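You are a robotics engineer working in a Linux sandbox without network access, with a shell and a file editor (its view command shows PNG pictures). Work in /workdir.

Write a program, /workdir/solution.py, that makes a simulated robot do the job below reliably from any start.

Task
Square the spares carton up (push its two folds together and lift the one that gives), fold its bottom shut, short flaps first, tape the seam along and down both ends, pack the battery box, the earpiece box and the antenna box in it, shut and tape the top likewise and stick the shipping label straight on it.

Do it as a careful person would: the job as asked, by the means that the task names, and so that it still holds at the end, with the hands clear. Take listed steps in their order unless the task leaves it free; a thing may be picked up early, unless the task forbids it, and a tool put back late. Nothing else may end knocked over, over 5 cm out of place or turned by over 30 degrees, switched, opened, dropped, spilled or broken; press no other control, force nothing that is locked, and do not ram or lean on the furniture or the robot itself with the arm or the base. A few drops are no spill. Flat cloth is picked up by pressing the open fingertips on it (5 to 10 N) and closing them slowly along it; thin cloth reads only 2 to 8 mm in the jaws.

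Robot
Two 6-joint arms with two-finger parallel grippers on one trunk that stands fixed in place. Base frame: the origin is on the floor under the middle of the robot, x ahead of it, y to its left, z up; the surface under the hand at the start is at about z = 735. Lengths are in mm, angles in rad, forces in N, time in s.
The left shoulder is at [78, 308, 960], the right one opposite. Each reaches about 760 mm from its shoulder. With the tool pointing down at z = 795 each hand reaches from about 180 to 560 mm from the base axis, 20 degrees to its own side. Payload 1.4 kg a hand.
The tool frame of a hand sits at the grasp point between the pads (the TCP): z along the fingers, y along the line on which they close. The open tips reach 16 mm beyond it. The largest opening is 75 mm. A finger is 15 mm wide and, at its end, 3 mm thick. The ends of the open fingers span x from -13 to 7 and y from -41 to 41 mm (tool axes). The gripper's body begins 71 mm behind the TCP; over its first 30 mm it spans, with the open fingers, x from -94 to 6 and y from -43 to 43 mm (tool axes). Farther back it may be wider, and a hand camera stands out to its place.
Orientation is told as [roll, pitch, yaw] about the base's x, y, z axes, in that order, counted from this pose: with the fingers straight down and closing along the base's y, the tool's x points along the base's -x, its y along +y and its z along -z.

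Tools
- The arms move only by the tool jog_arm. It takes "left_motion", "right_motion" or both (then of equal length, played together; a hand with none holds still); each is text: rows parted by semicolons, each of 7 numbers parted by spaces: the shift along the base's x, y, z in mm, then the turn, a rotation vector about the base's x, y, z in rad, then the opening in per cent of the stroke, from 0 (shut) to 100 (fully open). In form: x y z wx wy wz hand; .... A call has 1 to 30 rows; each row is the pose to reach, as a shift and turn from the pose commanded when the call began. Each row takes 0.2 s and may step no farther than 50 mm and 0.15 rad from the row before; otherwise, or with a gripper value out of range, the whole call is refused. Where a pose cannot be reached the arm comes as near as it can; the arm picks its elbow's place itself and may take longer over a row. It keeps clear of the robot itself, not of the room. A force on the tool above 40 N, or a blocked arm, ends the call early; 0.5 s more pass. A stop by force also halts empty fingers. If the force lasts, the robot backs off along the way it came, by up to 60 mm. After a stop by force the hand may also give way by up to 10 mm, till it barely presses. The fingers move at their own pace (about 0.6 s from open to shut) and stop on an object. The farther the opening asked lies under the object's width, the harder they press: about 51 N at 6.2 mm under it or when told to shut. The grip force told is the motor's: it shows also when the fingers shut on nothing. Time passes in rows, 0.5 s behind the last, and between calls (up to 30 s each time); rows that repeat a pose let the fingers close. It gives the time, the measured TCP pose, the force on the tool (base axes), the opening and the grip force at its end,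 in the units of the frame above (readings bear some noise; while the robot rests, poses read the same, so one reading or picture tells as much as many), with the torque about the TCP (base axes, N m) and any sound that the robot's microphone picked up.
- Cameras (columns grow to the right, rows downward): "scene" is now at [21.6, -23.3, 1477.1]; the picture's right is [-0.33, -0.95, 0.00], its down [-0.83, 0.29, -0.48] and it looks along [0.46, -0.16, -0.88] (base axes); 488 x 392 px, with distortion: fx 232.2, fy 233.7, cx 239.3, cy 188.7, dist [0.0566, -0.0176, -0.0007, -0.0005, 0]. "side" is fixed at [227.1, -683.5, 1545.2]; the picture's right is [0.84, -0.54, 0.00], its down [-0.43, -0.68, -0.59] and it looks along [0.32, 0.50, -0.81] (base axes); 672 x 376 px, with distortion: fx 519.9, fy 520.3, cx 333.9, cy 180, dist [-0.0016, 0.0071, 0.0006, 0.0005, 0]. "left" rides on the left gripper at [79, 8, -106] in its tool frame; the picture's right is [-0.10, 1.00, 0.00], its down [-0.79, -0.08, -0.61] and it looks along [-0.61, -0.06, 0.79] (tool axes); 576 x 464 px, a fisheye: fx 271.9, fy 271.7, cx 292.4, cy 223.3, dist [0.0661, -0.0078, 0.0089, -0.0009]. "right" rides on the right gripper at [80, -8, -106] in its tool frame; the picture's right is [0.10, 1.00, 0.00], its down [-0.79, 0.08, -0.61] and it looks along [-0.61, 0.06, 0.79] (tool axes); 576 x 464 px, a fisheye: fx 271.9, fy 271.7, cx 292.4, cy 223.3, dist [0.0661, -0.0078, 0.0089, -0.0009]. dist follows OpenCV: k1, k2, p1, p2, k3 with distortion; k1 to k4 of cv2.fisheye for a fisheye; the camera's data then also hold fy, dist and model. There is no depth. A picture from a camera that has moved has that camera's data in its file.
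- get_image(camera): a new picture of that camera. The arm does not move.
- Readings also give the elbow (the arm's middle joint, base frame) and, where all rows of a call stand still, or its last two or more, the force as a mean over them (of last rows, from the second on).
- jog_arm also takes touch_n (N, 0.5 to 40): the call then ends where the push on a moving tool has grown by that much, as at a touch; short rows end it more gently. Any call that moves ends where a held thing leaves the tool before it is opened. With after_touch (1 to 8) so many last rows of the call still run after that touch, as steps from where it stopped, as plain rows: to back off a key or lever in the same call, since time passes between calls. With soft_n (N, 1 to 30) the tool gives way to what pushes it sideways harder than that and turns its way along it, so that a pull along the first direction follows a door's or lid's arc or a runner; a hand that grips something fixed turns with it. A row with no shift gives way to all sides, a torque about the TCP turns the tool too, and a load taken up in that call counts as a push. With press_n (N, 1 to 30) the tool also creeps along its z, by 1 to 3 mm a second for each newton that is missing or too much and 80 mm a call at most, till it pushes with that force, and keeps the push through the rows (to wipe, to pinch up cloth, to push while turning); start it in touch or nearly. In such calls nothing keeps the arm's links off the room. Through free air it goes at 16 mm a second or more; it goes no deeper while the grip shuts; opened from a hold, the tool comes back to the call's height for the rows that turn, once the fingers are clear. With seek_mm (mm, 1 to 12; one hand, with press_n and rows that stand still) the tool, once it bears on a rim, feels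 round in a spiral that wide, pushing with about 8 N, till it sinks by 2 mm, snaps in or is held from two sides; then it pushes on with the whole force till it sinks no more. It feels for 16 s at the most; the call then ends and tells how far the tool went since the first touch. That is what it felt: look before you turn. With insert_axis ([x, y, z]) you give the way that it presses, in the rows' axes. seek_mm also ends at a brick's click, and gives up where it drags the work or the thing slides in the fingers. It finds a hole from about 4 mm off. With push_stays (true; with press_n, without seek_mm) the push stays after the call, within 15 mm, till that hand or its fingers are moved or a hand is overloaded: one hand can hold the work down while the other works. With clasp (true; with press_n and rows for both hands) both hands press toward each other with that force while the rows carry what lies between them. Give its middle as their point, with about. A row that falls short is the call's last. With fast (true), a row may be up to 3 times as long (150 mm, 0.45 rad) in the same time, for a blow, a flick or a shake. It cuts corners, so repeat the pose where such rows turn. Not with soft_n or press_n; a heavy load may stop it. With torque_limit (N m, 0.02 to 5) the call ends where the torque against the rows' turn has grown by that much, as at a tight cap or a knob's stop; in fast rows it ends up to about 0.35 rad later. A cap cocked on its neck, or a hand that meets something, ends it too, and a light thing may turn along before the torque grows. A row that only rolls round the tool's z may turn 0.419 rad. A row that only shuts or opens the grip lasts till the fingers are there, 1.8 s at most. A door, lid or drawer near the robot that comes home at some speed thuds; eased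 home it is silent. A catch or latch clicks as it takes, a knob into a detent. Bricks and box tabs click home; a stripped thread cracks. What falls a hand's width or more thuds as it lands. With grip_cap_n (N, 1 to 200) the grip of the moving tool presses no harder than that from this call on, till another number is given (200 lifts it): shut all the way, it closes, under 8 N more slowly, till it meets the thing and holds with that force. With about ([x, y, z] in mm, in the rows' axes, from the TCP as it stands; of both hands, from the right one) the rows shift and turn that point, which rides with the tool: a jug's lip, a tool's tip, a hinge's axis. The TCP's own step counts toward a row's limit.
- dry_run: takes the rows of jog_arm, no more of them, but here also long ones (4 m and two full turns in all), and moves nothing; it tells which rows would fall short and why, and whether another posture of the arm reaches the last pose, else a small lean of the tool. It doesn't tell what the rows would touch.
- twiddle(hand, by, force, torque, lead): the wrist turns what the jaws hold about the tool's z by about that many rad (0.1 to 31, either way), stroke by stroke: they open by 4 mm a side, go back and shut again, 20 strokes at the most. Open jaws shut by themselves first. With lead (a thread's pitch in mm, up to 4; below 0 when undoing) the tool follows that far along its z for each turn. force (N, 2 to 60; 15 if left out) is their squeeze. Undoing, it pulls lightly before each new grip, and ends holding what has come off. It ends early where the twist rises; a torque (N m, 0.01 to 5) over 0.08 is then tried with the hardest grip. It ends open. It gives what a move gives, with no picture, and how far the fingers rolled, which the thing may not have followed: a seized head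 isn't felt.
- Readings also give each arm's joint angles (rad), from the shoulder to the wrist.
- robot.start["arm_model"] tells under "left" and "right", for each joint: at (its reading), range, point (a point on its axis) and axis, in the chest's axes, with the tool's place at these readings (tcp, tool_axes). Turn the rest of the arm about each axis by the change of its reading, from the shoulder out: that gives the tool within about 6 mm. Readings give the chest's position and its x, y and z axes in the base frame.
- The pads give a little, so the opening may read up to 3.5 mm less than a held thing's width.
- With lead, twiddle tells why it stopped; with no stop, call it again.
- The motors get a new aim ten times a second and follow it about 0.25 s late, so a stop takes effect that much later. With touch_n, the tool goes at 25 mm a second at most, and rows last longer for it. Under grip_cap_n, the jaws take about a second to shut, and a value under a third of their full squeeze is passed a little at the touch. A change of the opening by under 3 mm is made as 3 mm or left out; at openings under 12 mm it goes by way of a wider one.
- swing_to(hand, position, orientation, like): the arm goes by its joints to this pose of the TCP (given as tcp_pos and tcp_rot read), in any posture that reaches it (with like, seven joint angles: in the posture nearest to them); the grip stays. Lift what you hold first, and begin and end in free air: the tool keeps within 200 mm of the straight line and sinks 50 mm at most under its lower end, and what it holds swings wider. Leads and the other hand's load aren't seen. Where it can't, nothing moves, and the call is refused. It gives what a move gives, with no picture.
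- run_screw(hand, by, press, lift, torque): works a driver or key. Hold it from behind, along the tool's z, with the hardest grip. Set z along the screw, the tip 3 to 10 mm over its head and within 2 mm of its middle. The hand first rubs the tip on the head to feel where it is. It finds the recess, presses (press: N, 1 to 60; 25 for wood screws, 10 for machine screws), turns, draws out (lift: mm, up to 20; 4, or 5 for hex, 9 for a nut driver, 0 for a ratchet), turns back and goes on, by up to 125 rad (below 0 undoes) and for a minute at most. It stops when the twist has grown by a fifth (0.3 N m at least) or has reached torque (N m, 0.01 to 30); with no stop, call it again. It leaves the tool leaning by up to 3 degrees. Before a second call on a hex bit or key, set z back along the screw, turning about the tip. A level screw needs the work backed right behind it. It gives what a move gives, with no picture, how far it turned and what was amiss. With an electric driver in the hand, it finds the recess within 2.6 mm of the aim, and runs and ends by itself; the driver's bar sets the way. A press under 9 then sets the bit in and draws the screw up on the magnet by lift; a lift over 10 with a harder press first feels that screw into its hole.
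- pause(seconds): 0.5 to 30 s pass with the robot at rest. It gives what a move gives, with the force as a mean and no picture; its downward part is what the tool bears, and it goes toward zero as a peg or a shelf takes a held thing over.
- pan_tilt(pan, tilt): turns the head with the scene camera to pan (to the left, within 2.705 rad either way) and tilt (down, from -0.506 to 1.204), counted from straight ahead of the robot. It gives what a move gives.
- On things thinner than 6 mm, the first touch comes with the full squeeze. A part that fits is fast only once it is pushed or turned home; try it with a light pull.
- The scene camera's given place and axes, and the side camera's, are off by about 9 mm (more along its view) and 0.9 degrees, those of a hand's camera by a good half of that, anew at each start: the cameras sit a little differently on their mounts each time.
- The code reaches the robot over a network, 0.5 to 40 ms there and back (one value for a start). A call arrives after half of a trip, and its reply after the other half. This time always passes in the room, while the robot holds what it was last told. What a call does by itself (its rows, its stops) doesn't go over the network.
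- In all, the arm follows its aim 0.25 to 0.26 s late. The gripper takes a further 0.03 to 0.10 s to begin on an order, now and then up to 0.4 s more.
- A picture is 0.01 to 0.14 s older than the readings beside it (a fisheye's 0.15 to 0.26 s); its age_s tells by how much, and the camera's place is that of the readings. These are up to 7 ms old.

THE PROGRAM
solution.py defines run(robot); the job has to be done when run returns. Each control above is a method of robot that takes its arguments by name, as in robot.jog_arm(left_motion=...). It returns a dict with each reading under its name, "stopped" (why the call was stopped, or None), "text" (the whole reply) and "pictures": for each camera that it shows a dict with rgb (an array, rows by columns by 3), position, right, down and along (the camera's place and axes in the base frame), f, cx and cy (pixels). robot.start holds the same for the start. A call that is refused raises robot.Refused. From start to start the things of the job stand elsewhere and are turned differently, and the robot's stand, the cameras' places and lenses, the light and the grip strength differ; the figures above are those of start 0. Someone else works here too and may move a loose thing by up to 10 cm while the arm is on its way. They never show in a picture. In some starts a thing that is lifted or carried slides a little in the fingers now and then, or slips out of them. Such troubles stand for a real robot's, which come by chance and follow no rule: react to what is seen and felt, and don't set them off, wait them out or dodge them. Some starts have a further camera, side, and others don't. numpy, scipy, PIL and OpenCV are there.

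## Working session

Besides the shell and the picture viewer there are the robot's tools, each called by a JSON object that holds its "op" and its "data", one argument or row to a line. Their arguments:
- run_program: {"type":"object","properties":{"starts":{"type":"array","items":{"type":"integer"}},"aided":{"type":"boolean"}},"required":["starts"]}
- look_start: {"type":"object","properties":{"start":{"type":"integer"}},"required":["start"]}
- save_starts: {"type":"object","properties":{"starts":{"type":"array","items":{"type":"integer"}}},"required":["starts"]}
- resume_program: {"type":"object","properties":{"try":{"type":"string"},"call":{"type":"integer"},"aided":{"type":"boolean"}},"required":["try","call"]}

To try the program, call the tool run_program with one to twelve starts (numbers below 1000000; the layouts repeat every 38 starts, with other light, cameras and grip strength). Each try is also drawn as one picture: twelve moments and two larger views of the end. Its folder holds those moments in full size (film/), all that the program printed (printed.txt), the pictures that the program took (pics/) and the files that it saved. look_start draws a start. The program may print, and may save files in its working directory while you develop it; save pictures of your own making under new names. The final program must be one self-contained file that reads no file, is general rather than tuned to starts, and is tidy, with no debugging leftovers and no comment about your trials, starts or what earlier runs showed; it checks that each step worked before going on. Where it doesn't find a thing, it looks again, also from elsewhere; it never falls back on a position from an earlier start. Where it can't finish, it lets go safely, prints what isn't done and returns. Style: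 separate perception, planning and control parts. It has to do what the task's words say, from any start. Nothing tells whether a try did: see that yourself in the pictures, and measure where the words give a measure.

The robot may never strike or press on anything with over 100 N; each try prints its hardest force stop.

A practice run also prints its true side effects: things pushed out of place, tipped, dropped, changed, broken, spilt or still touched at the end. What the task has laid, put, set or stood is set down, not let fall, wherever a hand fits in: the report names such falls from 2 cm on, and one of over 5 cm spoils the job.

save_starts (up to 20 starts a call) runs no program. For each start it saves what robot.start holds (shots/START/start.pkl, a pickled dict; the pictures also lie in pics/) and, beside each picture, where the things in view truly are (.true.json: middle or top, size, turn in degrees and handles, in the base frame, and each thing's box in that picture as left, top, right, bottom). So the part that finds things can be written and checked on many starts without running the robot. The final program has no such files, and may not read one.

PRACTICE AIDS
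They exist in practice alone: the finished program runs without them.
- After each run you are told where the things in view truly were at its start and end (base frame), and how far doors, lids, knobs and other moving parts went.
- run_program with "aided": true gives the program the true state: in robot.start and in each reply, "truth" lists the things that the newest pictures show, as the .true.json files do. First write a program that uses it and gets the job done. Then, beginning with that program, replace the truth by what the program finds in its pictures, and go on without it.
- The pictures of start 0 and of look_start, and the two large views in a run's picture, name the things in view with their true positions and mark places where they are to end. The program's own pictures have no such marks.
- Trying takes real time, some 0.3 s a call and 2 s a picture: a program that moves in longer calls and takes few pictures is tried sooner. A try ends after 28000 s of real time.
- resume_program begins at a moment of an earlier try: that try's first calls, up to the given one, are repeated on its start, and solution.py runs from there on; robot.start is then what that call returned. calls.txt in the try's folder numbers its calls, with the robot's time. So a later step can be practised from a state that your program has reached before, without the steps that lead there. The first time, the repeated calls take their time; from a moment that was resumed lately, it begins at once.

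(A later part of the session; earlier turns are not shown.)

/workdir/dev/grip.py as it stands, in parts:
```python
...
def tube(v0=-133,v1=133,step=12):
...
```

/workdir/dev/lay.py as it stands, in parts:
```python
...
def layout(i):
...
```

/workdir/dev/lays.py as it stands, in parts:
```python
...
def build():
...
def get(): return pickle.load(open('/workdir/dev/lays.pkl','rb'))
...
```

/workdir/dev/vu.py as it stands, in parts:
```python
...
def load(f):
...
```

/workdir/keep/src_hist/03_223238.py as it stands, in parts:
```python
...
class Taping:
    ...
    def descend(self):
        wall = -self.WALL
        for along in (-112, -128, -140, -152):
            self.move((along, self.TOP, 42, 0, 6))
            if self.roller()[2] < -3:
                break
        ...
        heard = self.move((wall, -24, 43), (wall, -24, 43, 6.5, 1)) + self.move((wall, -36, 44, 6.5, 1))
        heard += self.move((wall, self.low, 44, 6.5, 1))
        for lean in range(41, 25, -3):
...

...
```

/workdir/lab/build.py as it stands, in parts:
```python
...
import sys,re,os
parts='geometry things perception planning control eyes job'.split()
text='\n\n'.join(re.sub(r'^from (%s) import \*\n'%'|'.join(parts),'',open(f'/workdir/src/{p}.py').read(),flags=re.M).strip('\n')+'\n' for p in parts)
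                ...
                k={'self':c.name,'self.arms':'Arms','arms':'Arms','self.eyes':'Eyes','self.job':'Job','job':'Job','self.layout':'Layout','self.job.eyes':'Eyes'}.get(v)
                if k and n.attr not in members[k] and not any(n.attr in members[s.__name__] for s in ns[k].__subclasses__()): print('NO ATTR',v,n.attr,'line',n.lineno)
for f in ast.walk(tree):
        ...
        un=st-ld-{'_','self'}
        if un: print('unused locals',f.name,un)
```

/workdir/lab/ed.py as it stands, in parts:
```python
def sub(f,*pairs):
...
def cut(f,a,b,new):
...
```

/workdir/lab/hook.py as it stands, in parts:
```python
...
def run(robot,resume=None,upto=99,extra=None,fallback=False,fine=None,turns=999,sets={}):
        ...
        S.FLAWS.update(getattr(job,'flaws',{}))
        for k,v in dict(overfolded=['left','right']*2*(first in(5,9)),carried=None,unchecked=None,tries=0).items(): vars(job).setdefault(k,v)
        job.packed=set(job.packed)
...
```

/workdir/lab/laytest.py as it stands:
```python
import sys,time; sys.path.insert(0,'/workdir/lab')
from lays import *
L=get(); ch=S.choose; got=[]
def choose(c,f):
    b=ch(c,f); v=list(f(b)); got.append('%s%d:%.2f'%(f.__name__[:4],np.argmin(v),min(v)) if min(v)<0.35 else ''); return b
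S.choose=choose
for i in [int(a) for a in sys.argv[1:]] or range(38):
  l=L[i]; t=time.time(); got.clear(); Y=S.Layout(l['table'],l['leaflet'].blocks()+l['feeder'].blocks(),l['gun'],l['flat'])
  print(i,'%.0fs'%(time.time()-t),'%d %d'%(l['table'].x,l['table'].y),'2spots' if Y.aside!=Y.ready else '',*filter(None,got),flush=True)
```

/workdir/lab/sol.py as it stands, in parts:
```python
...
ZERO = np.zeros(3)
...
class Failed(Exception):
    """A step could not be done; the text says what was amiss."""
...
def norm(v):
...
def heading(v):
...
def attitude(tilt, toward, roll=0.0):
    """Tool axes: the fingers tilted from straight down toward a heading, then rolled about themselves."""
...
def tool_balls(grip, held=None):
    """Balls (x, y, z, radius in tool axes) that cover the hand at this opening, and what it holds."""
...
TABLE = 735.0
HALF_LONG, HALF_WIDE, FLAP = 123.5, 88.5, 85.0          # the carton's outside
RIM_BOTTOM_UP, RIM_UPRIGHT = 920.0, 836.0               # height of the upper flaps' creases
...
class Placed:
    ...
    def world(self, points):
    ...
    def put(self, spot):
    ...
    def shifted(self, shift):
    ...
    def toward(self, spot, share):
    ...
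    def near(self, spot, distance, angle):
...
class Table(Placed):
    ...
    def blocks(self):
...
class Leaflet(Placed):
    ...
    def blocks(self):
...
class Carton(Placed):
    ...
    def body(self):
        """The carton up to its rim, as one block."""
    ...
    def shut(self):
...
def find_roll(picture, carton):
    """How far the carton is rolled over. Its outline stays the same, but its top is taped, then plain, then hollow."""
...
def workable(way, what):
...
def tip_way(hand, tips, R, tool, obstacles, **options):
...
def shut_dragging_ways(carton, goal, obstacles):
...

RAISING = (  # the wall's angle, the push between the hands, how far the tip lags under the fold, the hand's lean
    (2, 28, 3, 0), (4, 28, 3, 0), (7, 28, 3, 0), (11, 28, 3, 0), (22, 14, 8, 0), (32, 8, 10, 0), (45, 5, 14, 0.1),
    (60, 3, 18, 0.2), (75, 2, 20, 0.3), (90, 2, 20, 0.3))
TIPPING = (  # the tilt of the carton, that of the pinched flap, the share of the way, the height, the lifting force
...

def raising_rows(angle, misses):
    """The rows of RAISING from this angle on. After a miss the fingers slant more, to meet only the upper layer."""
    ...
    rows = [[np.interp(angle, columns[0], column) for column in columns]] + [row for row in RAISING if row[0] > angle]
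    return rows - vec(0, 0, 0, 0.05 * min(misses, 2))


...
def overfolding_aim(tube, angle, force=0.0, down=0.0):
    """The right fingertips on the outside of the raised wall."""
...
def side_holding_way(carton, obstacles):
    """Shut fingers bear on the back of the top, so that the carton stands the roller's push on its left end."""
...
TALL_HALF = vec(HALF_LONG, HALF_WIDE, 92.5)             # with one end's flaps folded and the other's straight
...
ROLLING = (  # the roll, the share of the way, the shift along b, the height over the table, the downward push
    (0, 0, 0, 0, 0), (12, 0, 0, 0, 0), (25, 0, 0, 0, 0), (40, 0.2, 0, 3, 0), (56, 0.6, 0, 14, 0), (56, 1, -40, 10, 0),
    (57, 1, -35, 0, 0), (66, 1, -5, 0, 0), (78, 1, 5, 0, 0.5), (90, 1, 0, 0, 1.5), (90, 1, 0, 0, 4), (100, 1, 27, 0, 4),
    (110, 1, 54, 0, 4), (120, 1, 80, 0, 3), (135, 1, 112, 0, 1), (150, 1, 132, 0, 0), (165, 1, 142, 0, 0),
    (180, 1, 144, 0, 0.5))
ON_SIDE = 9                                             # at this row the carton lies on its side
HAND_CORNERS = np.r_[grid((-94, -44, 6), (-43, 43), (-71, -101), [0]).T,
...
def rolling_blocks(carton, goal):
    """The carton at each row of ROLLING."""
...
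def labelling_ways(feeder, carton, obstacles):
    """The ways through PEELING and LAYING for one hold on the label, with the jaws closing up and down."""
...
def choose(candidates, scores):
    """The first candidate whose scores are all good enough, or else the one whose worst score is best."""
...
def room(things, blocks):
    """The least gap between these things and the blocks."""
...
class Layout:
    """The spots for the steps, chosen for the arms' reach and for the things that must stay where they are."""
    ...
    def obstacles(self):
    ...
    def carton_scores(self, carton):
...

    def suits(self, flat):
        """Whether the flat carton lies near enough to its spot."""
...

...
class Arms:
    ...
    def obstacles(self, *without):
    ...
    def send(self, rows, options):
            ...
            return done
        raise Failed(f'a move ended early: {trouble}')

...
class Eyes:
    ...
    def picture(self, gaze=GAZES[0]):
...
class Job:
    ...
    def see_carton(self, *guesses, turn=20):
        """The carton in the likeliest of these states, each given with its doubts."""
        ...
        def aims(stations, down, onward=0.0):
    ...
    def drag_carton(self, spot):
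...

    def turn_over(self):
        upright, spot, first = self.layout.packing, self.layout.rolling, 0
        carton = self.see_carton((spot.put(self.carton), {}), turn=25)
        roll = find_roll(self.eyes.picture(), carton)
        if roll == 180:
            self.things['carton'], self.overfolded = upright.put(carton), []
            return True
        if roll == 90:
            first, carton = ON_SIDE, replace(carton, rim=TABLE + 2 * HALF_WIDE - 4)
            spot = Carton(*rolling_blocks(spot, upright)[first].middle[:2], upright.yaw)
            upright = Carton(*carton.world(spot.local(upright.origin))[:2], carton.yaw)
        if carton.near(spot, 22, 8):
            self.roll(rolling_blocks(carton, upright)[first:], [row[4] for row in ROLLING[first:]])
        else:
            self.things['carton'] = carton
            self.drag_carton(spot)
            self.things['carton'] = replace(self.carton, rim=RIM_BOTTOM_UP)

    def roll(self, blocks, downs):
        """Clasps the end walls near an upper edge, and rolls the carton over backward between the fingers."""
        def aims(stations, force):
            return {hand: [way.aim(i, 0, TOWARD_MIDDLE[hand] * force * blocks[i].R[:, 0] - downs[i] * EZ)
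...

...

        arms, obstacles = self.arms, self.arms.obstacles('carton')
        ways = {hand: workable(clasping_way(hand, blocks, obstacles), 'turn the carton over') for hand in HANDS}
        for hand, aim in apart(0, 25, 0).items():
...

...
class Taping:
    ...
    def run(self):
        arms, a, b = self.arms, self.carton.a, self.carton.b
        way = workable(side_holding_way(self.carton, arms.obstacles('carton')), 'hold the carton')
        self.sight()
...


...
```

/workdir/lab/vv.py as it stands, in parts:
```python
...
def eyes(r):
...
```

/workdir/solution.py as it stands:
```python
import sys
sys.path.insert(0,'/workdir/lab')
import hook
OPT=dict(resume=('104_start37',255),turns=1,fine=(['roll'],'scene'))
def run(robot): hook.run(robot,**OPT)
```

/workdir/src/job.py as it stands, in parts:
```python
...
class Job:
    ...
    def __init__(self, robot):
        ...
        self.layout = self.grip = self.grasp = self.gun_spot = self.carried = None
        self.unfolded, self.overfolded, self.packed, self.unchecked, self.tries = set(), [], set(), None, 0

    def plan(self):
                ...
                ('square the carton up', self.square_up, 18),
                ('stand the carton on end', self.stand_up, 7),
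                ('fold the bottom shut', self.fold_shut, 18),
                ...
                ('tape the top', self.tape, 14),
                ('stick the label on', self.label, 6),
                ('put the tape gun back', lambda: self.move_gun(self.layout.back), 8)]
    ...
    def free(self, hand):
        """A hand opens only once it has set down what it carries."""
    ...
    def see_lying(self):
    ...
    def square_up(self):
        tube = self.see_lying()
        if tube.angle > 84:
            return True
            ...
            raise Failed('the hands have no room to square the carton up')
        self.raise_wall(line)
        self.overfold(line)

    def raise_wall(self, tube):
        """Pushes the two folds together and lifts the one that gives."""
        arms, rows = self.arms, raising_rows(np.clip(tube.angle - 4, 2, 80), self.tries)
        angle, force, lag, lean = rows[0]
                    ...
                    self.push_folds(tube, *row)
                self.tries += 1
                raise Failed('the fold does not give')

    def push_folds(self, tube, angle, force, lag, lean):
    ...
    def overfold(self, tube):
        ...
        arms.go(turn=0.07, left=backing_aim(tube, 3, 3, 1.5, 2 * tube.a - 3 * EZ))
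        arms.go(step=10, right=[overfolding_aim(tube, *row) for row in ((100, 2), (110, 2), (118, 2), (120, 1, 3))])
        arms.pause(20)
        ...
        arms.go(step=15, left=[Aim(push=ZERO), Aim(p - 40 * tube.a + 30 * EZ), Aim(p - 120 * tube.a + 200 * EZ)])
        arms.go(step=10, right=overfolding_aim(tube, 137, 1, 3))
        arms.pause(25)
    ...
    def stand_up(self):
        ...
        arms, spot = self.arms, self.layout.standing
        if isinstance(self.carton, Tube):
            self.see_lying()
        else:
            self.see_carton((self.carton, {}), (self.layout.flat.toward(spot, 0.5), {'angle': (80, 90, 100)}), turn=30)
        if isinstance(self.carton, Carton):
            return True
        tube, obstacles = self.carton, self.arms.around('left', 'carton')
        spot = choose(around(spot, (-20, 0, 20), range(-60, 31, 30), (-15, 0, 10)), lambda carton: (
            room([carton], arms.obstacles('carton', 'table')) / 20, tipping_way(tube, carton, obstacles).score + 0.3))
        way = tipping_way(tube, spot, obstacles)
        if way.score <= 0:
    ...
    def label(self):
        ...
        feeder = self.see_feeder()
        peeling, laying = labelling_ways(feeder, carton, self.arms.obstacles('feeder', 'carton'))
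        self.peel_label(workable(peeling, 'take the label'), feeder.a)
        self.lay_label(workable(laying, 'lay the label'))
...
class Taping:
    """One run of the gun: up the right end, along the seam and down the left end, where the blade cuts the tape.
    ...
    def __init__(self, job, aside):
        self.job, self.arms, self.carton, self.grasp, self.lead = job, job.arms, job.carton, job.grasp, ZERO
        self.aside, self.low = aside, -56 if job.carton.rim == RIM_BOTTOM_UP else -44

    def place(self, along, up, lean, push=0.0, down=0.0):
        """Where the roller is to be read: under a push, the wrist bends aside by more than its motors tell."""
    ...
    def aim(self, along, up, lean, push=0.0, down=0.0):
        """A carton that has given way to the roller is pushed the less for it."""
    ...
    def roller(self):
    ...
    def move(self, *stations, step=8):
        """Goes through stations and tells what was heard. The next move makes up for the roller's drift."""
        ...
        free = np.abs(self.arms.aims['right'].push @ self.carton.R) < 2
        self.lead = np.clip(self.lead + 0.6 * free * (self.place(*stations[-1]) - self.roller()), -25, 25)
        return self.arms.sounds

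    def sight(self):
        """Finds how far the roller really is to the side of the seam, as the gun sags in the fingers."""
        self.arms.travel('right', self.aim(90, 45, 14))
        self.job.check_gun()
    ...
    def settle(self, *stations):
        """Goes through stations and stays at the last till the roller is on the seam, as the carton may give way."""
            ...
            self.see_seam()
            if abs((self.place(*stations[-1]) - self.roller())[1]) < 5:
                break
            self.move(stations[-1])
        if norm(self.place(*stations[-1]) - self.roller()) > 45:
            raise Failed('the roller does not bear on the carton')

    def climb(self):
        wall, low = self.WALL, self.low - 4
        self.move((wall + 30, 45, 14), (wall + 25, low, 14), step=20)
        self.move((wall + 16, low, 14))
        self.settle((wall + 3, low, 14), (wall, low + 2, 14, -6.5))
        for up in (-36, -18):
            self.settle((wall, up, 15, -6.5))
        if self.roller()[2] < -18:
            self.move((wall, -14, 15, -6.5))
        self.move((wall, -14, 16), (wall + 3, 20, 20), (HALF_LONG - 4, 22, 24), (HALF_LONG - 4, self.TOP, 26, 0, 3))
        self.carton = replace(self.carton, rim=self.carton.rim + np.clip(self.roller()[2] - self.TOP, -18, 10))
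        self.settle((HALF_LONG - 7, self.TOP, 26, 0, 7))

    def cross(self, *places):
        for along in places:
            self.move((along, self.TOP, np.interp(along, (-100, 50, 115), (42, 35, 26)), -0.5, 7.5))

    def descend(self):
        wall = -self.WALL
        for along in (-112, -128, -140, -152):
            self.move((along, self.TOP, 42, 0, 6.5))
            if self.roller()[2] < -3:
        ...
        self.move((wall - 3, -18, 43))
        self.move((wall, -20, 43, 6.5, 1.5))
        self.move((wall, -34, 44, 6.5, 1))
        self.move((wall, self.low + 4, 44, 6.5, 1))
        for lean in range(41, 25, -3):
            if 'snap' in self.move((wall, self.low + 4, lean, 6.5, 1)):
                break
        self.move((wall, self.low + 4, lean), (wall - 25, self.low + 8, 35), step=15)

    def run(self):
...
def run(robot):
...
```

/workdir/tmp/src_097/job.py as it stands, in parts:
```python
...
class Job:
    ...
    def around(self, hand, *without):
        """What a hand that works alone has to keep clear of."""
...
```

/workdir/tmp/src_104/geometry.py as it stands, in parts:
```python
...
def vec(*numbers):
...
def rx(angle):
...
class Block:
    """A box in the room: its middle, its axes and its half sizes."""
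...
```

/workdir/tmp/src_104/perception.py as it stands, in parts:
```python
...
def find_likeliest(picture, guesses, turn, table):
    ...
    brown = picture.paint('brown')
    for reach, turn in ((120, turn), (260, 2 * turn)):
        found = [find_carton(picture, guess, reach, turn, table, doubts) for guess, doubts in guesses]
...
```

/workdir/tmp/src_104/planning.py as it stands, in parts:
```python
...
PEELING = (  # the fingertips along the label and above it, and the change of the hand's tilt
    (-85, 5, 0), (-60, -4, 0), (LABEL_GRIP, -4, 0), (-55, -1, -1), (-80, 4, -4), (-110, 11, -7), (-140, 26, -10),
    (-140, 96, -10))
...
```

```bash
cd /workdir && export OMP_NUM_THREADS=1 PYTHONPATH=$PYTHONPATH:lab:tmp; cat lab/ed.py; grep -n "class Failed" -A3 src/geometry.py; python3 - <<'EOF'
from ed import *
sub('planning',"""    (57, 1, -35, 0, 0), (66, 1, -5, 0, 0), (78, 1, 5, 0, 0.5), (90, 1, 0, 0, 1.5), (90, 1, 0, 0, 4), (100, 1, 27, 0, 4),
    (110, 1, 54, 0, 4), (120, 1, 80, 0, 3), (135, 1, 112, 0, 1), (150, 1, 132, 0, 0), (165, 1, 142, 0, 0),
    (180, 1, 144, 0, 0.5))
ON_SIDE = 9  ""","""    (56, 1, -40, 0, 0.7), (57, 1, 10, 0, 1), (60, 1, 55, 0, 1), (68, 1, 85, 0, 0.5), (76, 1, 105, 0, 0),
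    (85, 1, 85, 0, 0), (90, 1, 0, 0, 0), (90, 1, 0, 0, 4), (100, 1, 27, 0, 4), (110, 1, 54, 0, 4), (120, 1, 80, 0, 3),
    (135, 1, 112, 0, 1), (150, 1, 132, 0, 0), (165, 1, 142, 0, 0), (180, 1, 144, 0, 0.5))
ON_SIDE = 12 """)
cut('job','    def turn_over(self):','        def aims(stations, force):','''    def turn_over(self):
        upright, spot = self.layout.packing, self.layout.rolling
        carton = self.see_carton((spot.put(self.carton), {}), turn=25)
        roll = find_roll(self.eyes.picture(), carton)
        if roll == 180:
            self.things['carton'], self.overfolded = upright.put(carton), []
        elif roll == 90:
            lying = Block(vec(carton.x, carton.y, TABLE + HALF_WIDE), carton.R @ rx(-90), TALL_HALF)
            self.roll([lying] + rolling_blocks(spot, upright)[ON_SIDE:])
        elif carton.near(spot, 22, 8):
            self.roll(rolling_blocks(carton, upright))
        else:
            self.drag_carton(spot)
        return roll == 180

    def roll(self, blocks):
        """Clasps the end walls near an upper edge, and rolls the carton over backward between the fingers."""
''')
sub('job',"arms, obstacles = self.arms, self.arms.obstacles('carton')\n        ways = {hand: workable(clasping","arms, obstacles, downs = self.arms, self.arms.obstacles('carton'), [row[4] for row in ROLLING[-len(blocks):]]\n        ways = {hand: workable(clasping")
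EOF
cat > tmp/labt.py <<'EOF'
from lays import *
import pickle
L=get(); Ys={}
for i in range(int(sys.argv[1]),38,2):
    l=L[i]; Y=S.Layout(l['table'],l['leaflet'].blocks()+l['feeder'].blocks(),l['gun'],l['flat']); Ys[i]=Y
pickle.dump(Ys,open('tmp/Y%s.pkl'%sys.argv[1],'wb'))
EOF
python3 lab/build.py >/dev/null; (python3 tmp/labt.py 0 & python3 tmp/labt.py 1; wait); python3 - <<'EOF'
from lays import *
L=get(); Ys={**pickle.load(open('tmp/Y0.pkl','rb')),**pickle.load(open('tmp/Y1.pkl','rb'))}
for i in range(38):
    l=L[i]; Y=Ys[i]; K=Y.taping[RIM_UPRIGHT].shut(); f=l['feeder']; obs=l['leaflet'].blocks()+l['table'].blocks()+Y.ready.blocks()
    a=labelling_ways(f,K,obs); b=labelling_ways(f,K.shifted((0,-500)),obs)
    if min(w.score for w in a)<0.45: print(i,f.spot,K.spot,'%.2f %.2f'%(a[0].score,a[1].score))
EOF
```

```text
def sub(f,*pairs):
    p='/workdir/src/'+f+'.py' if '/' not in f else f; s=open(p).read()
    for a,b in zip(pairs[::2],pairs[1::2]):
        assert s.count(a)==1,(s.count(a),a); s=s.replace(a,b)
    open(p,'w').write(s)
def cut(f,a,b,new):
    p='/workdir/src/'+f+'.py' if '/' not in f else f; s=open(p).read()
    assert s.count(a)==1,(s.count(a),a); i=s.index(a); j=s.index(b,i+1) if b else len(s); open(p,'w').write(s[:i]+new+s[j:])
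36:class Failed(Exception):
37-    """A step could not be done; the text says what was amiss."""
38-
39-
34 [611.  47.  24.] [ 490.  -182.5  -41. ] 0.04 1.65
```

```bash
cd /workdir && export OMP_NUM_THREADS=1 PYTHONPATH=$PYTHONPATH:lab:tmp; python3 - <<'EOF'
from lays import *
L=get(); Ys={**pickle.load(open('tmp/Y0.pkl','rb')),**pickle.load(open('tmp/Y1.pkl','rb'))}
print([(i,*L[i]['feeder'].spot.round().astype(int).tolist()) for i in range(38) if L[i]['feeder'].yaw>8])
i=34; l=L[i]; Y=Ys[i]; K=Y.taping[RIM_UPRIGHT].shut(); f=l['feeder']; obs=l['leaflet'].blocks()+l['table'].blocks()+Y.ready.blocks()
along, up, change = np.transpose(PEELING); tips = f.world(np.c_[along, 0 * along, FEEDER_TOP - TABLE + up])[None]
for tilt in(70,80):
  for roll in(90,-90):
    print(tilt,roll,[ '%d: %.2f/%.2f'%(a,tip_way('left',tips,f.R@attitude(tilt+change,a,roll),tool_balls(30),obs+[K.body()]).score,tip_way('left',tips,f.R@attitude(tilt+change,a,roll),tool_balls(30),obs).score) for a in(0,-12,-24,-36,-48)])
EOF
```

```text
[(1, 673, 112, 19), (3, 776, 73, 18), (4, 558, 172, 26), (9, 639, 116, 16), (16, 638, 123, 20), (17, 628, 126, 29), (18, 718, 52, 17), (19, 576, 100, 21), (29, 672, 184, 29), (31, 727, 145, 9), (34, 611, 47, 24)]
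70 90 ['0: -1.30/0.92', '-12: -1.30/1.57', '-24: -1.30/1.65', '-36: -0.79/1.65', '-48: 0.15/1.45']
70 -90 ['0: -1.55/-1.55', '-12: -0.62/-0.62', '-24: -0.41/0.21', '-36: -0.09/0.72', '-48: 0.90/1.13']
80 90 ['0: -1.89/0.82', '-12: -1.90/1.28', '-24: -1.54/1.28', '-36: -0.72/0.89', '-48: -0.02/0.60']
80 -90 ['0: -1.29/-1.29', '-12: -0.25/-0.25', '-24: -0.92/0.47', '-36: 0.04/0.47', '-48: 0.41/0.44']
```

```bash
cd /workdir && export OMP_NUM_THREADS=1 PYTHONPATH=$PYTHONPATH:lab:tmp; python3 - <<'EOF'
from lays import *
L=get(); Ys={**pickle.load(open('tmp/Y0.pkl','rb')),**pickle.load(open('tmp/Y1.pkl','rb'))}
o=[]
for i in range(38):
    l=L[i]; Y=Ys[i]; K=Y.taping[RIM_UPRIGHT].shut(); f=l['feeder']; obs=l['leaflet'].blocks()+l['table'].blocks()+Y.ready.blocks()
    a=labelling_ways(f,K,obs); R=f.R.T@a[0].R[0]
    o.append('%d:%d,%d,%d'%(i,round(heading(R[:,2])),round(np.degrees(np.arccos(-R[2,2]))),np.sign(R[1,0])))
print(*o)
EOF
python3 lab/labels.py 102 | cut -c1-200;python3 lab/labels.py 103 | cut -c1-200
```

```text
0:-12,70,-1 1:-24,70,-1 2:-12,70,-1 3:-12,70,-1 4:-12,70,1 5:0,70,-1 6:0,70,1 7:0,70,1 8:-12,70,-1 9:-24,70,-1 10:0,70,-1 11:-36,70,-1 12:-24,70,-1 13:-24,70,1 14:0,70,1 15:0,70,-1 16:-36,70,-1 17:-36,70,-1 18:-24,70,-1 19:-36,70,-1 20:0,70,1 21:-12,70,1 22:-12,70,1 23:0,70,1 24:-12,70,-1 25:0,70,1 26:-12,70,-1 27:-12,70,1 28:0,70,1 29:-12,70,1 30:0,70,-1 31:0,70,1 32:0,70,1 33:-36,70,-1 34:-36,80,-1 35:0,70,1 36:0,70,1 37:0,70,1
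102_start12 #522 w0.2 F[-1  1  1] | end [ 0.7 51.3  4. ] yaw -3.0
102_start14 #551 w0.2 F[-1  0  1] | end [ 3.  45.9  4. ] yaw 0.0
102_start16 #523 w0.3 F[ 0 -1  2] | end [12.3 47.   4. ] yaw -1.0
102_start17 #482 w0.4 F[-1  0  2] | end [ 1.5 45.2  4. ] yaw -1.0
102_start19 #489 w0.3 F[1 0 2] | end [-0.9 47.   4. ] yaw -1.0
102_start20 #539 w0.3 F[-2  1  2] | end [-0.6 44.6  4. ] yaw 0.0
102_start21 #496 w0.3 F[-1  0  2] | end [ 0.7 49.2  4. ] yaw -2.0
102_start22 #484 w0.3 F[-1  1  1] | end [-3.  47.2  4. ] yaw -1.0
102_start23 #489 w0.4 F[0 1 0] | end [-14.2  45.    4. ] yaw 0.0
102_start25 #488 w0.2 F[-1  0  1] | end [-3.2 46.9  4. ] yaw 0.0
103_start13 #571 w0.3 F[-2  0  1] | end [ 7.5 49.2  4. ] yaw -2.0
103_start24 #526 w0.3 F[-1  1  0] | end [ 6.  47.1  4. ] yaw -3.0
103_start28 #513 w5.5 F[-2  0  1] #527 w0.0 F[-1  0  1] #541 w0.0 F[ 2 -2  0] | end [ 5.9 69.6  4. ] yaw 3.0
103_start29 #498 w0.3 F[-2  1  0] | end [-4.7 46.9  4. ] yaw -1.0
103_start30 #505 w0.3 F[0 0 1] | end [ 1.2 43.5  4. ] yaw -1.0
103_start31 #1118 w0.2 F[-2  0  1] | end [ 3.4 43.4  4. ] yaw 1.0
103_start32 #507 w0.0 F[-1  0  0] | end [ 2.8 41.   4. ] yaw 0.0
103_start33 #587 w0.4 F[-2  0  1] | end [ 5.1 45.8  4. ] yaw 1.0
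103_start35 #553 w0.3 F[0 0 1] | end [-1.1 48.2  4. ] yaw 0.0
103_start36 #508 w0.3 F[ 0 -1  1] | end [ 2.2 43.8  4. ] yaw 0.0
```

```bash
cd /workdir && export OMP_NUM_THREADS=1 PYTHONPATH=$PYTHONPATH:lab:tmp; python3 - <<'EOF'
from ed import *
sub('planning','''    def suits(self, flat):''','''    def labelling(self, carton, ways):
        """Where the carton is to stand so that the left hand can take the label and lay it on."""
        def scores(spot):
            yield from self.carton_scores(spot)
            yield room([spot], self.home.blocks()) / 50
            yield from (way.score for way in ways(spot))
            yield from (way.score + 0.2 for way in shut_dragging_ways(carton, spot, self.obstacles).values())

        if min(way.score for way in ways(carton)) > 0.15:
            return carton
        return choose(around(carton, range(-120, 1, 40), range(-120, 1, 40), (-8, 0)), scores)

    def suits(self, flat):''',
'''RAISING = (  # the wall's angle, the push between the hands, how far the tip lags under the fold, the hand's lean
    (2, 28, 3, 0), (4, 28, 3, 0), (7, 28, 3, 0), (11, 28, 3, 0), (22, 14, 8, 0), (32, 8, 10, 0), (45, 5, 14, 0.1),
    (60, 3, 18, 0.2), (75, 2, 20, 0.3), (90, 2, 20, 0.3))''','''RAISING = (  # the wall's angle, the push between the hands, how far the tip lags under the fold, the hand's lean
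    (2, 28, 3, 0), (4, 28, 3, 0), (7, 28, 3, 0), (11, 24, 3, 0), (22, 14, 8, 0), (32, 8, 10, 0), (45, 5, 14, 0.1),
    (60, 3, 18, 0.2), (75, 2, 20, 0.3), (90, 2, 20, 0.3))''',
'def raising_rows(angle, misses):','def raising_rows(angle, effort, misses):',
'    return rows - vec(0, 0, 0, 0.05 * min(misses, 2))','    return rows * vec(1, effort, 1, 1) - vec(0, 0, 0, 0.05 * min(misses, 2))')
sub('geometry','''    """A step could not be done; the text says what was amiss."""
''','''    """A step could not be done; the text says what was amiss."""


class Stopped(Failed):
    """The robot ended a move early."""
''')
sub('control',"raise Failed(f'a move ended early","raise Stopped(f'a move ended early")
sub('perception',"((120, turn), (260, 2 * turn)):","((120, turn), (260, 2 * turn), (400, 80)):")
sub('job','''        peeling, laying = labelling_ways(feeder, carton, self.arms.obstacles('feeder', 'carton'))
''','''        ways = partial(labelling_ways, feeder, obstacles=self.arms.obstacles('feeder', 'carton'))
        spot = self.layout.labelling(carton, ways)
        if not carton.near(spot, 15, 5):
            return self.drag_carton(spot)
        peeling, laying = ways(carton)
''',"self.label, 6)","self.label, 9)","self.stand_up, 7)","self.stand_up, 10)",
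'''        self.raise_wall(line)
''','''        try:
            self.raise_wall(line)
        except Stopped:
            self.effort *= 0.85
            raise
''',"np.clip(tube.angle - 4, 2, 80), self.tries)","np.clip(tube.angle - 4, 2, 80), self.effort, self.tries)",
'''                self.tries += 1
                raise Failed('the fold''','''                self.effort, self.tries = min(1.08 * self.effort, 1.17), self.tries + 1
                raise Failed('the fold''',
'''        self.unfolded, self.overfolded, self.packed, self.unchecked, self.tries = set(), [], set(), None, 0
''','''        self.unfolded, self.overfolded, self.packed, self.unchecked = set(), [], set(), None
        self.tries, self.effort = 0, 1.0
        self.misreading = -6.0                          # of the roller's height, as the gun gives in the fingers
''',
"if tube.angle > 84:","if tube.angle > 87:",
"((100, 2), (110, 2), (118, 2), (120, 1, 3))","((100, 2), (110, 2), (118, 2), (119, 1, 5))",
"overfolding_aim(tube, 137, 1, 3)","overfolding_aim(tube, 137, 1, 4.5)",
'''        if isinstance(self.carton, Tube):
            self.see_lying()
        else:
            self.see_carton((self.carton, {}), (self.layout.flat.toward(spot, 0.5), {'angle': (80, 90, 100)}), turn=30)
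        if isinstance(self.carton, Carton):
            return True
''','''        if isinstance(self.carton, Carton):
            fallen = self.layout.flat.toward(spot, 0.5), {'angle': (80, 90, 100)}
            return isinstance(self.see_carton((self.carton, {}), fallen, turn=30), Carton)
        if not self.square_up():
            return False
''',
'''        self.tries += 1
        Taping(self, vec((0, 7, 4), ZERO, (0, -7, 4))[self.tries % 3]).run()
''','''        self.tries += 1
        Taping(self, vec((0, 6, 2), ZERO, (0, -6, 0))[self.tries % 3]).run()
''',
'''        self.job, self.arms, self.carton, self.grasp, self.lead = job, job.arms, job.carton, job.grasp, ZERO
        self.aside, self.low = aside, -56 if job.carton.rim == RIM_BOTTOM_UP else -44
''','''        self.job, self.arms, self.grasp, self.aside, self.lead = job, job.arms, job.grasp, aside, ZERO
        self.carton = replace(job.carton, rim=job.carton.rim + job.misreading)
        self.low = -52 if job.carton.rim == RIM_BOTTOM_UP else -40
''',
'''        self.lead = np.clip(self.lead + 0.6 * free * (self.place(*stations[-1]) - self.roller()), -25, 25)
        return self.arms.sounds
''','''        self.lead = np.clip(self.lead + 0.6 * free * self.miss(stations[-1]), -25, vec(25 * free[2], 25, 25))
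        return self.arms.sounds

    def miss(self, station):
        return self.place(*station) - self.roller()

    def check(self, station):
        if norm(self.miss(station)) > 40:
            raise Failed('the roller does not bear on the carton')
''',
'''            if abs((self.place(*stations[-1]) - self.roller())[1]) < 5:
                break
            self.move(stations[-1])
        if norm(self.place(*stations[-1]) - self.roller()) > 45:
            raise Failed('the roller does not bear on the carton')
''','''            if abs(self.miss(stations[-1])[1]) < 5:
                break
            self.move(stations[-1])
        self.check(stations[-1])
''',"self.aim(90, 45, 14)","self.aim(90, 51, 14)")
cut('job','    def climb(self):','    def descend','''    def climb(self):
        wall, low = self.WALL, self.low - 2
        self.move((wall + 30, 51, 14), (wall + 25, low, 14), step=20)
        self.move((wall + 16, low, 14))
        self.settle((wall + 3, low, 14), (wall, self.low, 14, -6.5))
        for up in (-30, -12):
            self.settle((wall, up, 15, -6.5))
        if self.roller()[2] < -11:
            self.move((wall, -8, 15, -6.5))
        self.move((wall, -8, 16), (wall + 3, 24, 20), (HALF_LONG - 4, 26, 24), (HALF_LONG - 4, self.TOP, 26, 0, 3))
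        self.carton = replace(self.carton, rim=self.carton.rim + np.clip(self.roller()[2] - self.TOP, -12, 14))
        self.job.misreading = np.clip(self.carton.rim - self.job.carton.rim, -12, 0)
        self.settle((HALF_LONG - 8, self.TOP, 26, 0, 7))

    def cross(self, *places):
        for along in places:
            station = along, self.TOP, np.interp(along, (-100, 50, 115), (42, 35, 26)), -0.5, 7.5
            self.move(station)
            self.check(station)

''')
s=open('src/job.py').read(); s=s.replace('self.low + 4,','self.low,').replace('self.low + 8,','self.low + 4,'); open('src/job.py','w').write(s)
sub('job','''        self.move((wall, -20, 43, 6.5, 1.5))
        self.move((wall, -34, 44, 6.5, 1))
        self.move((wall, self.low, 44, 6.5, 1))
''','''        for station in (wall, -20, 43, 6.5, 1.5), (wall, -34, 44, 6.5, 1), (wall, self.low, 44, 6.5, 1):
            self.move(station)
            self.check(station)
''')
EOF
python3 lab/build.py; sed -n '/def descend/,/def run/p' src/job.py; grep -n "^def find_carton" -A32 src/perception.py
```

```text
2989 lines; 0 long
unused globals: []
NO ATTR self.arms middles line 637
NO ATTR self.arms radii line 641
unused locals place {'down', 'lean'}
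    def descend(self):
        wall = -self.WALL
        for along in (-112, -128, -140, -152):
            self.move((along, self.TOP, 42, 0, 6.5))
            if self.roller()[2] < -3:
                break
        self.lead = 6 * EY
        self.move((wall - 6, -18, 43))
        self.move((wall - 3, -18, 43))
        for station in (wall, -20, 43, 6.5, 1.5), (wall, -34, 44, 6.5, 1), (wall, self.low, 44, 6.5, 1):
            self.move(station)
            self.check(station)
        for lean in range(41, 25, -3):
            if 'snap' in self.move((wall, self.low, lean, 6.5, 1)):
                break
        self.move((wall, self.low, lean), (wall - 25, self.low + 4, 35), step=15)

    def run(self):
433:def find_carton(picture, guess, reach, turn, table, doubts):
434-    """The lying or standing carton. doubts: field -> the values that it may have."""
435-    brown = picture.paint('brown')
436-    spreads = dict(x=10, y=10, yaw=5)
437-    if isinstance(guess, Tube):
438-        spreads['angle'] = 5
439-    else:
440-        spreads.update({side: 6 if 8 < getattr(guess, side) < 80 else 0.7 for side in SIDES}, skew=guess.play)
441-    spreads.update(dict.fromkeys(doubts, 6))
442-    carton = guess
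443-    for _ in range(2):
444-        carton, cover = picture.locate(carton, brown - 0.5, reach, carton.yaw + np.linspace(-turn, turn, 9), table)
445-        for name, values in doubts.items():
446-            carton = max((replace(carton, **{name: v}) for v in values), key=lambda c: picture.likeness(c, brown))
447-        reach, turn = 16, min(turn, 6)
448-    carton, shown, fitting = picture.refine(carton, brown, spreads)
449-    return carton if cover > 0.1 and shown > 50 and fitting > 0.55 else None
450-
451-
452-def find_again(picture, carton):
453-    """The carton where it was, more exactly unless the hands hide too much of it."""
454-    seen, shown, fitting = picture.refine(carton, picture.paint('brown'), dict(x=6, y=6, yaw=3), (6, 4, 2, 1.5))
455-    return seen if shown > 30 and fitting > 0.45 else carton
456-
457-
458-def has_moved(picture, thing, table):
459-    """Whether a thing lies well away from its place. Of a box, the colour tells enough."""
460-    if isinstance(thing, Box):
461-        block, = thing.blocks()
462-        paint = picture.paint(thing.name) > 0.6
463-        near, far = ((paint * picture.silhouette(block.grown(by).faces())).sum() for by in (18, 120))
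464-        return near <= 0.9 * far
465-    paint = picture.paint('gun' if isinstance(thing, Gun) else 'brown') - 0.5
```

```bash
cd /workdir && export OMP_NUM_THREADS=1 PYTHONPATH=$PYTHONPATH:lab:tmp; python3 - <<'EOF'
from ed import *
sub('job',"side_holding_way(self.carton, arms","side_holding_way(self.job.carton, arms")
sub('/workdir/lab/hook.py',"tries=0)","tries=0,effort=1.0,misreading=-6.0)")
sub('/workdir/lab/build.py',"                if k and n.attr","                if k and c.name!='Picture' and n.attr","        if un: print('unused locals'","        if un and f.name!='place': print('unused locals'")
EOF
python3 lab/build.py dev; (python3 lab/laytest.py $(seq 0 2 37) > /tmp/a & python3 lab/laytest.py $(seq 1 2 37) > /tmp/b; wait); cat /tmp/a /tmp/b | sort -n | grep :
```

```text
2989 lines; 0 long
unused globals: []
3 8s 403 219  pack3:0.32
4 4s 250 370  flat3:0.32
12 3s 250 220  flat1:0.28
27 4s 203 217  flat2:0.28
31 6s 400 270  pack3:0.32
```

{"op": "run_program", "data": {
  "starts": [34,27,18,37,31,2,1,4,5,6,7,8],
  "aided": true
}}

```text
start 34: the program ran to its end; ended at 1237 s after 617 calls; force stops 0; side effects: none; picture: runs/106_start34/film.png
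truly, at the start (base frame, mm): spares carton middle [447.0, -221.0, 737.0], turned -91.0 degrees; battery box middle [378.0, 4.0, 749.0], turned 106.0 degrees; spares carton inside top [402.0, -220.0, 823.0], turned -91.0 degrees; earpiece box middle [489.0, 42.0, 751.0], turned 53.0 degrees; antenna box middle [380.0, 157.0, 748.0], turned 142.0 degrees; shipping label middle [611.0, 47.0, 810.0], turned -66.0 degrees; spares carton front bottom flap middle [353.0, -218.0, 737.0], turned to 0.0 degrees (shut 90.0, open 0.0); spares carton left bottom flap middle [358.0, -183.0, 744.0], turned to 0.0 degrees (shut 90.0, open 0.0); spares carton left wall middle [448.0, -186.0, 744.0], turned to 2.0 degrees (shut 90.0, open 0.0); spares carton back bottom flap middle [349.0, -388.0, 747.0], turned to 0.0 degrees (shut 90.0, open 0.0); spares carton back wall middle [443.0, -391.0, 747.0], turned to 178.0 degrees (shut 90.0, open 0.0); spares carton right bottom flap middle [352.0, -423.0, 740.0], turned to -0.0 degrees (shut 90.0, open 0.0); spares carton left top flap middle [538.0, -188.0, 744.0], turned to 0.0 degrees (shut 90.0, open 0.0); spares carton front top flap middle [541.0, -223.0, 737.0], turned to 0.0 degrees (shut 90.0, open 0.0); spares carton right wall middle [442.0, -426.0, 740.0], turned to 2.0 degrees (shut 90.0, open 0.0); spares carton back top flap middle [536.0, -393.0, 747.0], turned to 0.0 degrees (shut 90.0, open 0.0)
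truly, at the end (base frame, mm): spares carton middle [541.0, -159.0, 787.0], turned -42.0 degrees; battery box middle [451.0, -275.0, 755.0], turned 138.0 degrees; spares carton inside top [483.0, -223.0, 743.0], turned -42.0 degrees; earpiece box middle [530.0, -192.0, 757.0], turned 147.0 degrees; antenna box middle [480.0, -225.0, 755.0], turned 140.0 degrees; shipping label middle [516.0, -195.0, 840.0], turned -134.0 degrees; red tape gun middle [519.0, -595.0, 764.0], turned 17.0 degrees; spares carton back wall middle [424.0, -288.0, 787.0], turned to 90.3 degrees (shut 90.0, open 0.0); spares carton back top flap middle [454.0, -256.0, 838.0], turned to 90.2 degrees (shut 90.0, open 0.0); spares carton right top flap middle [541.0, -277.0, 834.0], turned to 90.4 degrees (shut 90.0, open 0.0); spares carton back bottom flap middle [454.0, -256.0, 737.0], turned to 90.0 degrees (shut 90.0, open 0.0); spares carton right wall middle [573.0, -306.0, 787.0], turned to 89.7 degrees (shut 90.0, open 0.0); spares carton left top flap middle [425.0, -170.0, 834.0], turned to 90.0 degrees (shut 90.0, open 0.0); spares carton front top flap middle [512.0, -191.0, 838.0], turned to 90.3 degrees (shut 90.0, open 0.0); spares carton right bottom flap middle [541.0, -277.0, 740.0], turned to 89.7 degrees (shut 90.0, open 0.0)
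truly, parts that move: spares carton front bottom flap turns from 90 (shut) to 0 (open) degrees: 0 at the start, -0.1 to 90.3 on the way, 90 at the end; spares carton left bottom flap turns from 90 (shut) to 0 (open) degrees: 0 at the start, -1.5 to 145 on the way, 89.7 at the end; spares carton left wall turns from 90 (shut) to 0 (open) degrees: 2 at the start, 2 to 135 on the way, 89.7 at the end; spares carton back bottom flap turns from 90 (shut) to 0 (open) degrees: 0 at the start, -10.9 to 90.3 on the way, 90 at the end; spares carton back wall turns from 90 (shut) to 0 (open) degrees: 178 at the start, 45 to 178 on the way, 90.3 at the end; spares carton right bottom flap turns from 90 (shut) to 0 (open) degrees: -0 at the start, -0 to 142.9 on the way, 89.7 at the end; spares carton left top flap turns from 90 (shut) to 0 (open) degrees: 0 at the start, 0 to 145.9 on the way, 90 at the end; spares carton front top flap turns from 90 (shut) to 0 (open) degrees: 0 at the start, -2.3 to 90.3 on the way, 90.3 at the end

start 27: the program ran to its end; ended at 159 s after 117 calls; force stops 0; side effects: none; picture: runs/106_start27/film.png
truly, at the start (base frame, mm): spares carton middle [400.0, -195.0, 737.0], turned -90.0 degrees; battery box middle [413.0, -3.0, 749.0], turned -147.0 degrees; spares carton inside top [355.0, -195.0, 823.0], turned -90.0 degrees; earpiece box middle [492.0, 173.0, 751.0], turned 6.0 degrees; antenna box middle [275.0, 130.0, 748.0], turned -44.0 degrees; shipping label middle [550.0, 50.0, 810.0], turned -90.0 degrees; spares carton left bottom flap middle [310.0, -160.0, 744.0], turned to 0.0 degrees (shut 90.0, open 0.0); spares carton front bottom flap middle [306.0, -195.0, 737.0], turned to 0.0 degrees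 (shut 90.0, open 0.0); spares carton left wall middle [400.0, -160.0, 744.0], turned to 2.0 degrees (shut 90.0, open 0.0); spares carton back bottom flap middle [306.0, -365.0, 747.0], turned to 0.0 degrees (shut 90.0, open 0.0); spares carton left top flap middle [490.0, -160.0, 744.0], turned to 0.0 degrees (shut 90.0, open 0.0); spares carton front top flap middle [494.0, -195.0, 737.0], turned to 0.0 degrees (shut 90.0, open 0.0); spares carton back wall middle [400.0, -365.0, 747.0], turned to 178.0 degrees (shut 90.0, open 0.0); spares carton right bottom flap middle [310.0, -400.0, 740.0], turned to -0.0 degrees (shut 90.0, open 0.0); spares carton right wall middle [400.0, -400.0, 740.0], turned to 2.0 degrees (shut 90.0, open 0.0); spares carton back top flap middle [494.0, -365.0, 747.0], turned to 0.0 degrees (shut 90.0, open 0.0)
truly, at the end (base frame, mm): spares carton middle [410.0, -241.0, 737.0], turned -102.0 degrees; battery box middle [398.0, 143.0, 749.0], turned -88.0 degrees; spares carton inside top [367.0, -231.0, 823.0], turned -102.0 degrees; earpiece box middle [492.0, 173.0, 751.0], turned 6.0 degrees; antenna box middle [275.0, 130.0, 748.0], turned -44.0 degrees; shipping label middle [550.0, 50.0, 810.0], turned -90.0 degrees; red tape gun middle [372.0, -658.0, 764.0], turned 37.0 degrees; spares carton right wall middle [366.0, -441.0, 740.0], turned to 2.0 degrees (shut 90.0, open 0.0); spares carton right bottom flap middle [278.0, -421.0, 740.0], turned to 0.0 degrees (shut 90.0, open 0.0); spares carton back wall middle [374.0, -407.0, 747.0], turned to 178.0 degrees (shut 90.0, open 0.0); spares carton back bottom flap middle [282.0, -386.0, 747.0], turned to 0.0 degrees (shut 90.0, open 0.0); spares carton right top flap middle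 [454.0, -460.0, 740.0], turned to 0.0 degrees (shut 90.0, open 0.0); spares carton back top flap middle [465.0, -427.0, 747.0], turned to 0.0 degrees (shut 90.0, open 0.0); spares carton front bottom flap middle [319.0, -220.0, 737.0], turned to 0.0 degrees (shut 90.0, open 0.0); spares carton front top flap middle [502.0, -261.0, 737.0], turned to 0.0 degrees (shut 90.0, open 0.0); spares carton left wall middle [418.0, -206.0, 744.0], turned to 2.0 degrees (shut 90.0, open 0.0)
truly, parts that move: spares carton left bottom flap turns from 90 (shut) to 0 (open) degrees: 0 at the start, 0 to 0 on the way, 0 at the end; spares carton front bottom flap turns from 90 (shut) to 0 (open) degrees: 0 at the start, 0 to 0 on the way, 0 at the end; spares carton left wall turns from 90 (shut) to 0 (open) degrees: 2 at the start, 2 to 2 on the way, 2 at the end; spares carton back bottom flap turns from 90 (shut) to 0 (open) degrees: 0 at the start, 0 to 0 on the way, 0 at the end; spares carton left top flap turns from 90 (shut) to 0 (open) degrees: 0 at the start, 0 to 0 on the way, 0 at the end; spares carton front top flap turns from 90 (shut) to 0 (open) degrees: 0 at the start, 0 to 0 on the way, 0 at the end; spares carton back wall turns from 90 (shut) to 0 (open) degrees: 178 at the start, 178 to 178 on the way, 178 at the end; spares carton right bottom flap turns from 90 (shut) to 0 (open) degrees: -0 at the start, -0 to -0 on the way, 0 at the end
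#108 Trouble: the hands have no room to square the carton up.
#112 Trouble: the hands have no room to square the carton up.
#116 Trouble: the hands have no room to square the carton up.

start 18: the program ran to its end; ended at 920 s after 552 calls; force stops 0; side effects: ship antenna is still touched; picture: runs/106_start18/film.png
truly, at the start (base frame, mm): spares carton middle [515.0, -261.0, 737.0], turned -92.0 degrees; battery box middle [454.0, -61.0, 749.0], turned -18.0 degrees; spares carton inside top [471.0, -259.0, 823.0], turned -92.0 degrees; earpiece box middle [604.0, -65.0, 751.0], turned -56.0 degrees; antenna box middle [442.0, 84.0, 748.0], turned 110.0 degrees; shipping label middle [718.0, 52.0, 810.0], turned -73.0 degrees; spares carton left bottom flap middle [426.0, -223.0, 744.0], turned to 0.0 degrees (shut 90.0, open 0.0); spares carton front bottom flap middle [421.0, -258.0, 737.0], turned to 0.0 degrees (shut 90.0, open 0.0); spares carton left wall middle [516.0, -226.0, 744.0], turned to 2.0 degrees (shut 90.0, open 0.0); spares carton back bottom flap middle [417.0, -428.0, 747.0], turned to 0.0 degrees (shut 90.0, open 0.0); spares carton right bottom flap middle [419.0, -463.0, 740.0], turned to -0.0 degrees (shut 90.0, open 0.0); spares carton back wall middle [510.0, -430.0, 747.0], turned to 178.0 degrees (shut 90.0, open 0.0); spares carton left top flap middle [606.0, -228.0, 744.0], turned to 0.0 degrees (shut 90.0, open 0.0); spares carton front top flap middle [609.0, -263.0, 737.0], turned to 0.0 degrees (shut 90.0, open 0.0); spares carton right wall middle [509.0, -466.0, 740.0], turned to 2.0 degrees (shut 90.0, open 0.0); spares carton back top flap middle [604.0, -433.0, 747.0], turned to 0.0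 degrees (shut 90.0, open 0.0)
truly, at the end (base frame, mm): spares carton middle [508.0, 8.0, 787.0], turned -57.0 degrees; battery box middle [395.0, -84.0, 755.0], turned -59.0 degrees; spares carton inside top [435.0, -40.0, 743.0], turned -57.0 degrees; earpiece box middle [482.0, -16.0, 757.0], turned -44.0 degrees; antenna box middle [571.0, 132.0, 748.0], turned 108.0 degrees; shipping label middle [718.0, 52.0, 810.0], turned -73.0 degrees; spares carton front top flap middle [507.0, 7.0, 881.0], turned to 0.3 degrees (shut 90.0, open 0.0); spares carton front bottom flap middle [472.0, -16.0, 737.0], turned to 90.1 degrees (shut 90.0, open 0.0); label feeder middle [742.0, 60.0, 772.0], turned -73.0 degrees; spares carton left bottom flap middle [394.0, 24.0, 741.0], turned to 89.8 degrees (shut 90.0, open 0.0); spares carton left wall middle [369.0, 60.0, 787.0], turned to 88.5 degrees (shut 90.0, open 0.0); spares carton left top flap middle [369.0, 60.0, 877.0], turned to -0.0 degrees (shut 90.0, open 0.0); spares carton right bottom flap middle [479.0, -108.0, 741.0], turned to 89.8 degrees (shut 90.0, open 0.0); spares carton back bottom flap middle [401.0, -68.0, 737.0], turned to 90.1 degrees (shut 90.0, open 0.0); spares carton right wall middle [503.0, -144.0, 787.0], turned to 88.5 degrees (shut 90.0, open 0.0); spares carton right top flap middle [503.0, -144.0, 877.0], turned to 0.0 degrees (shut 90.0, open 0.0)
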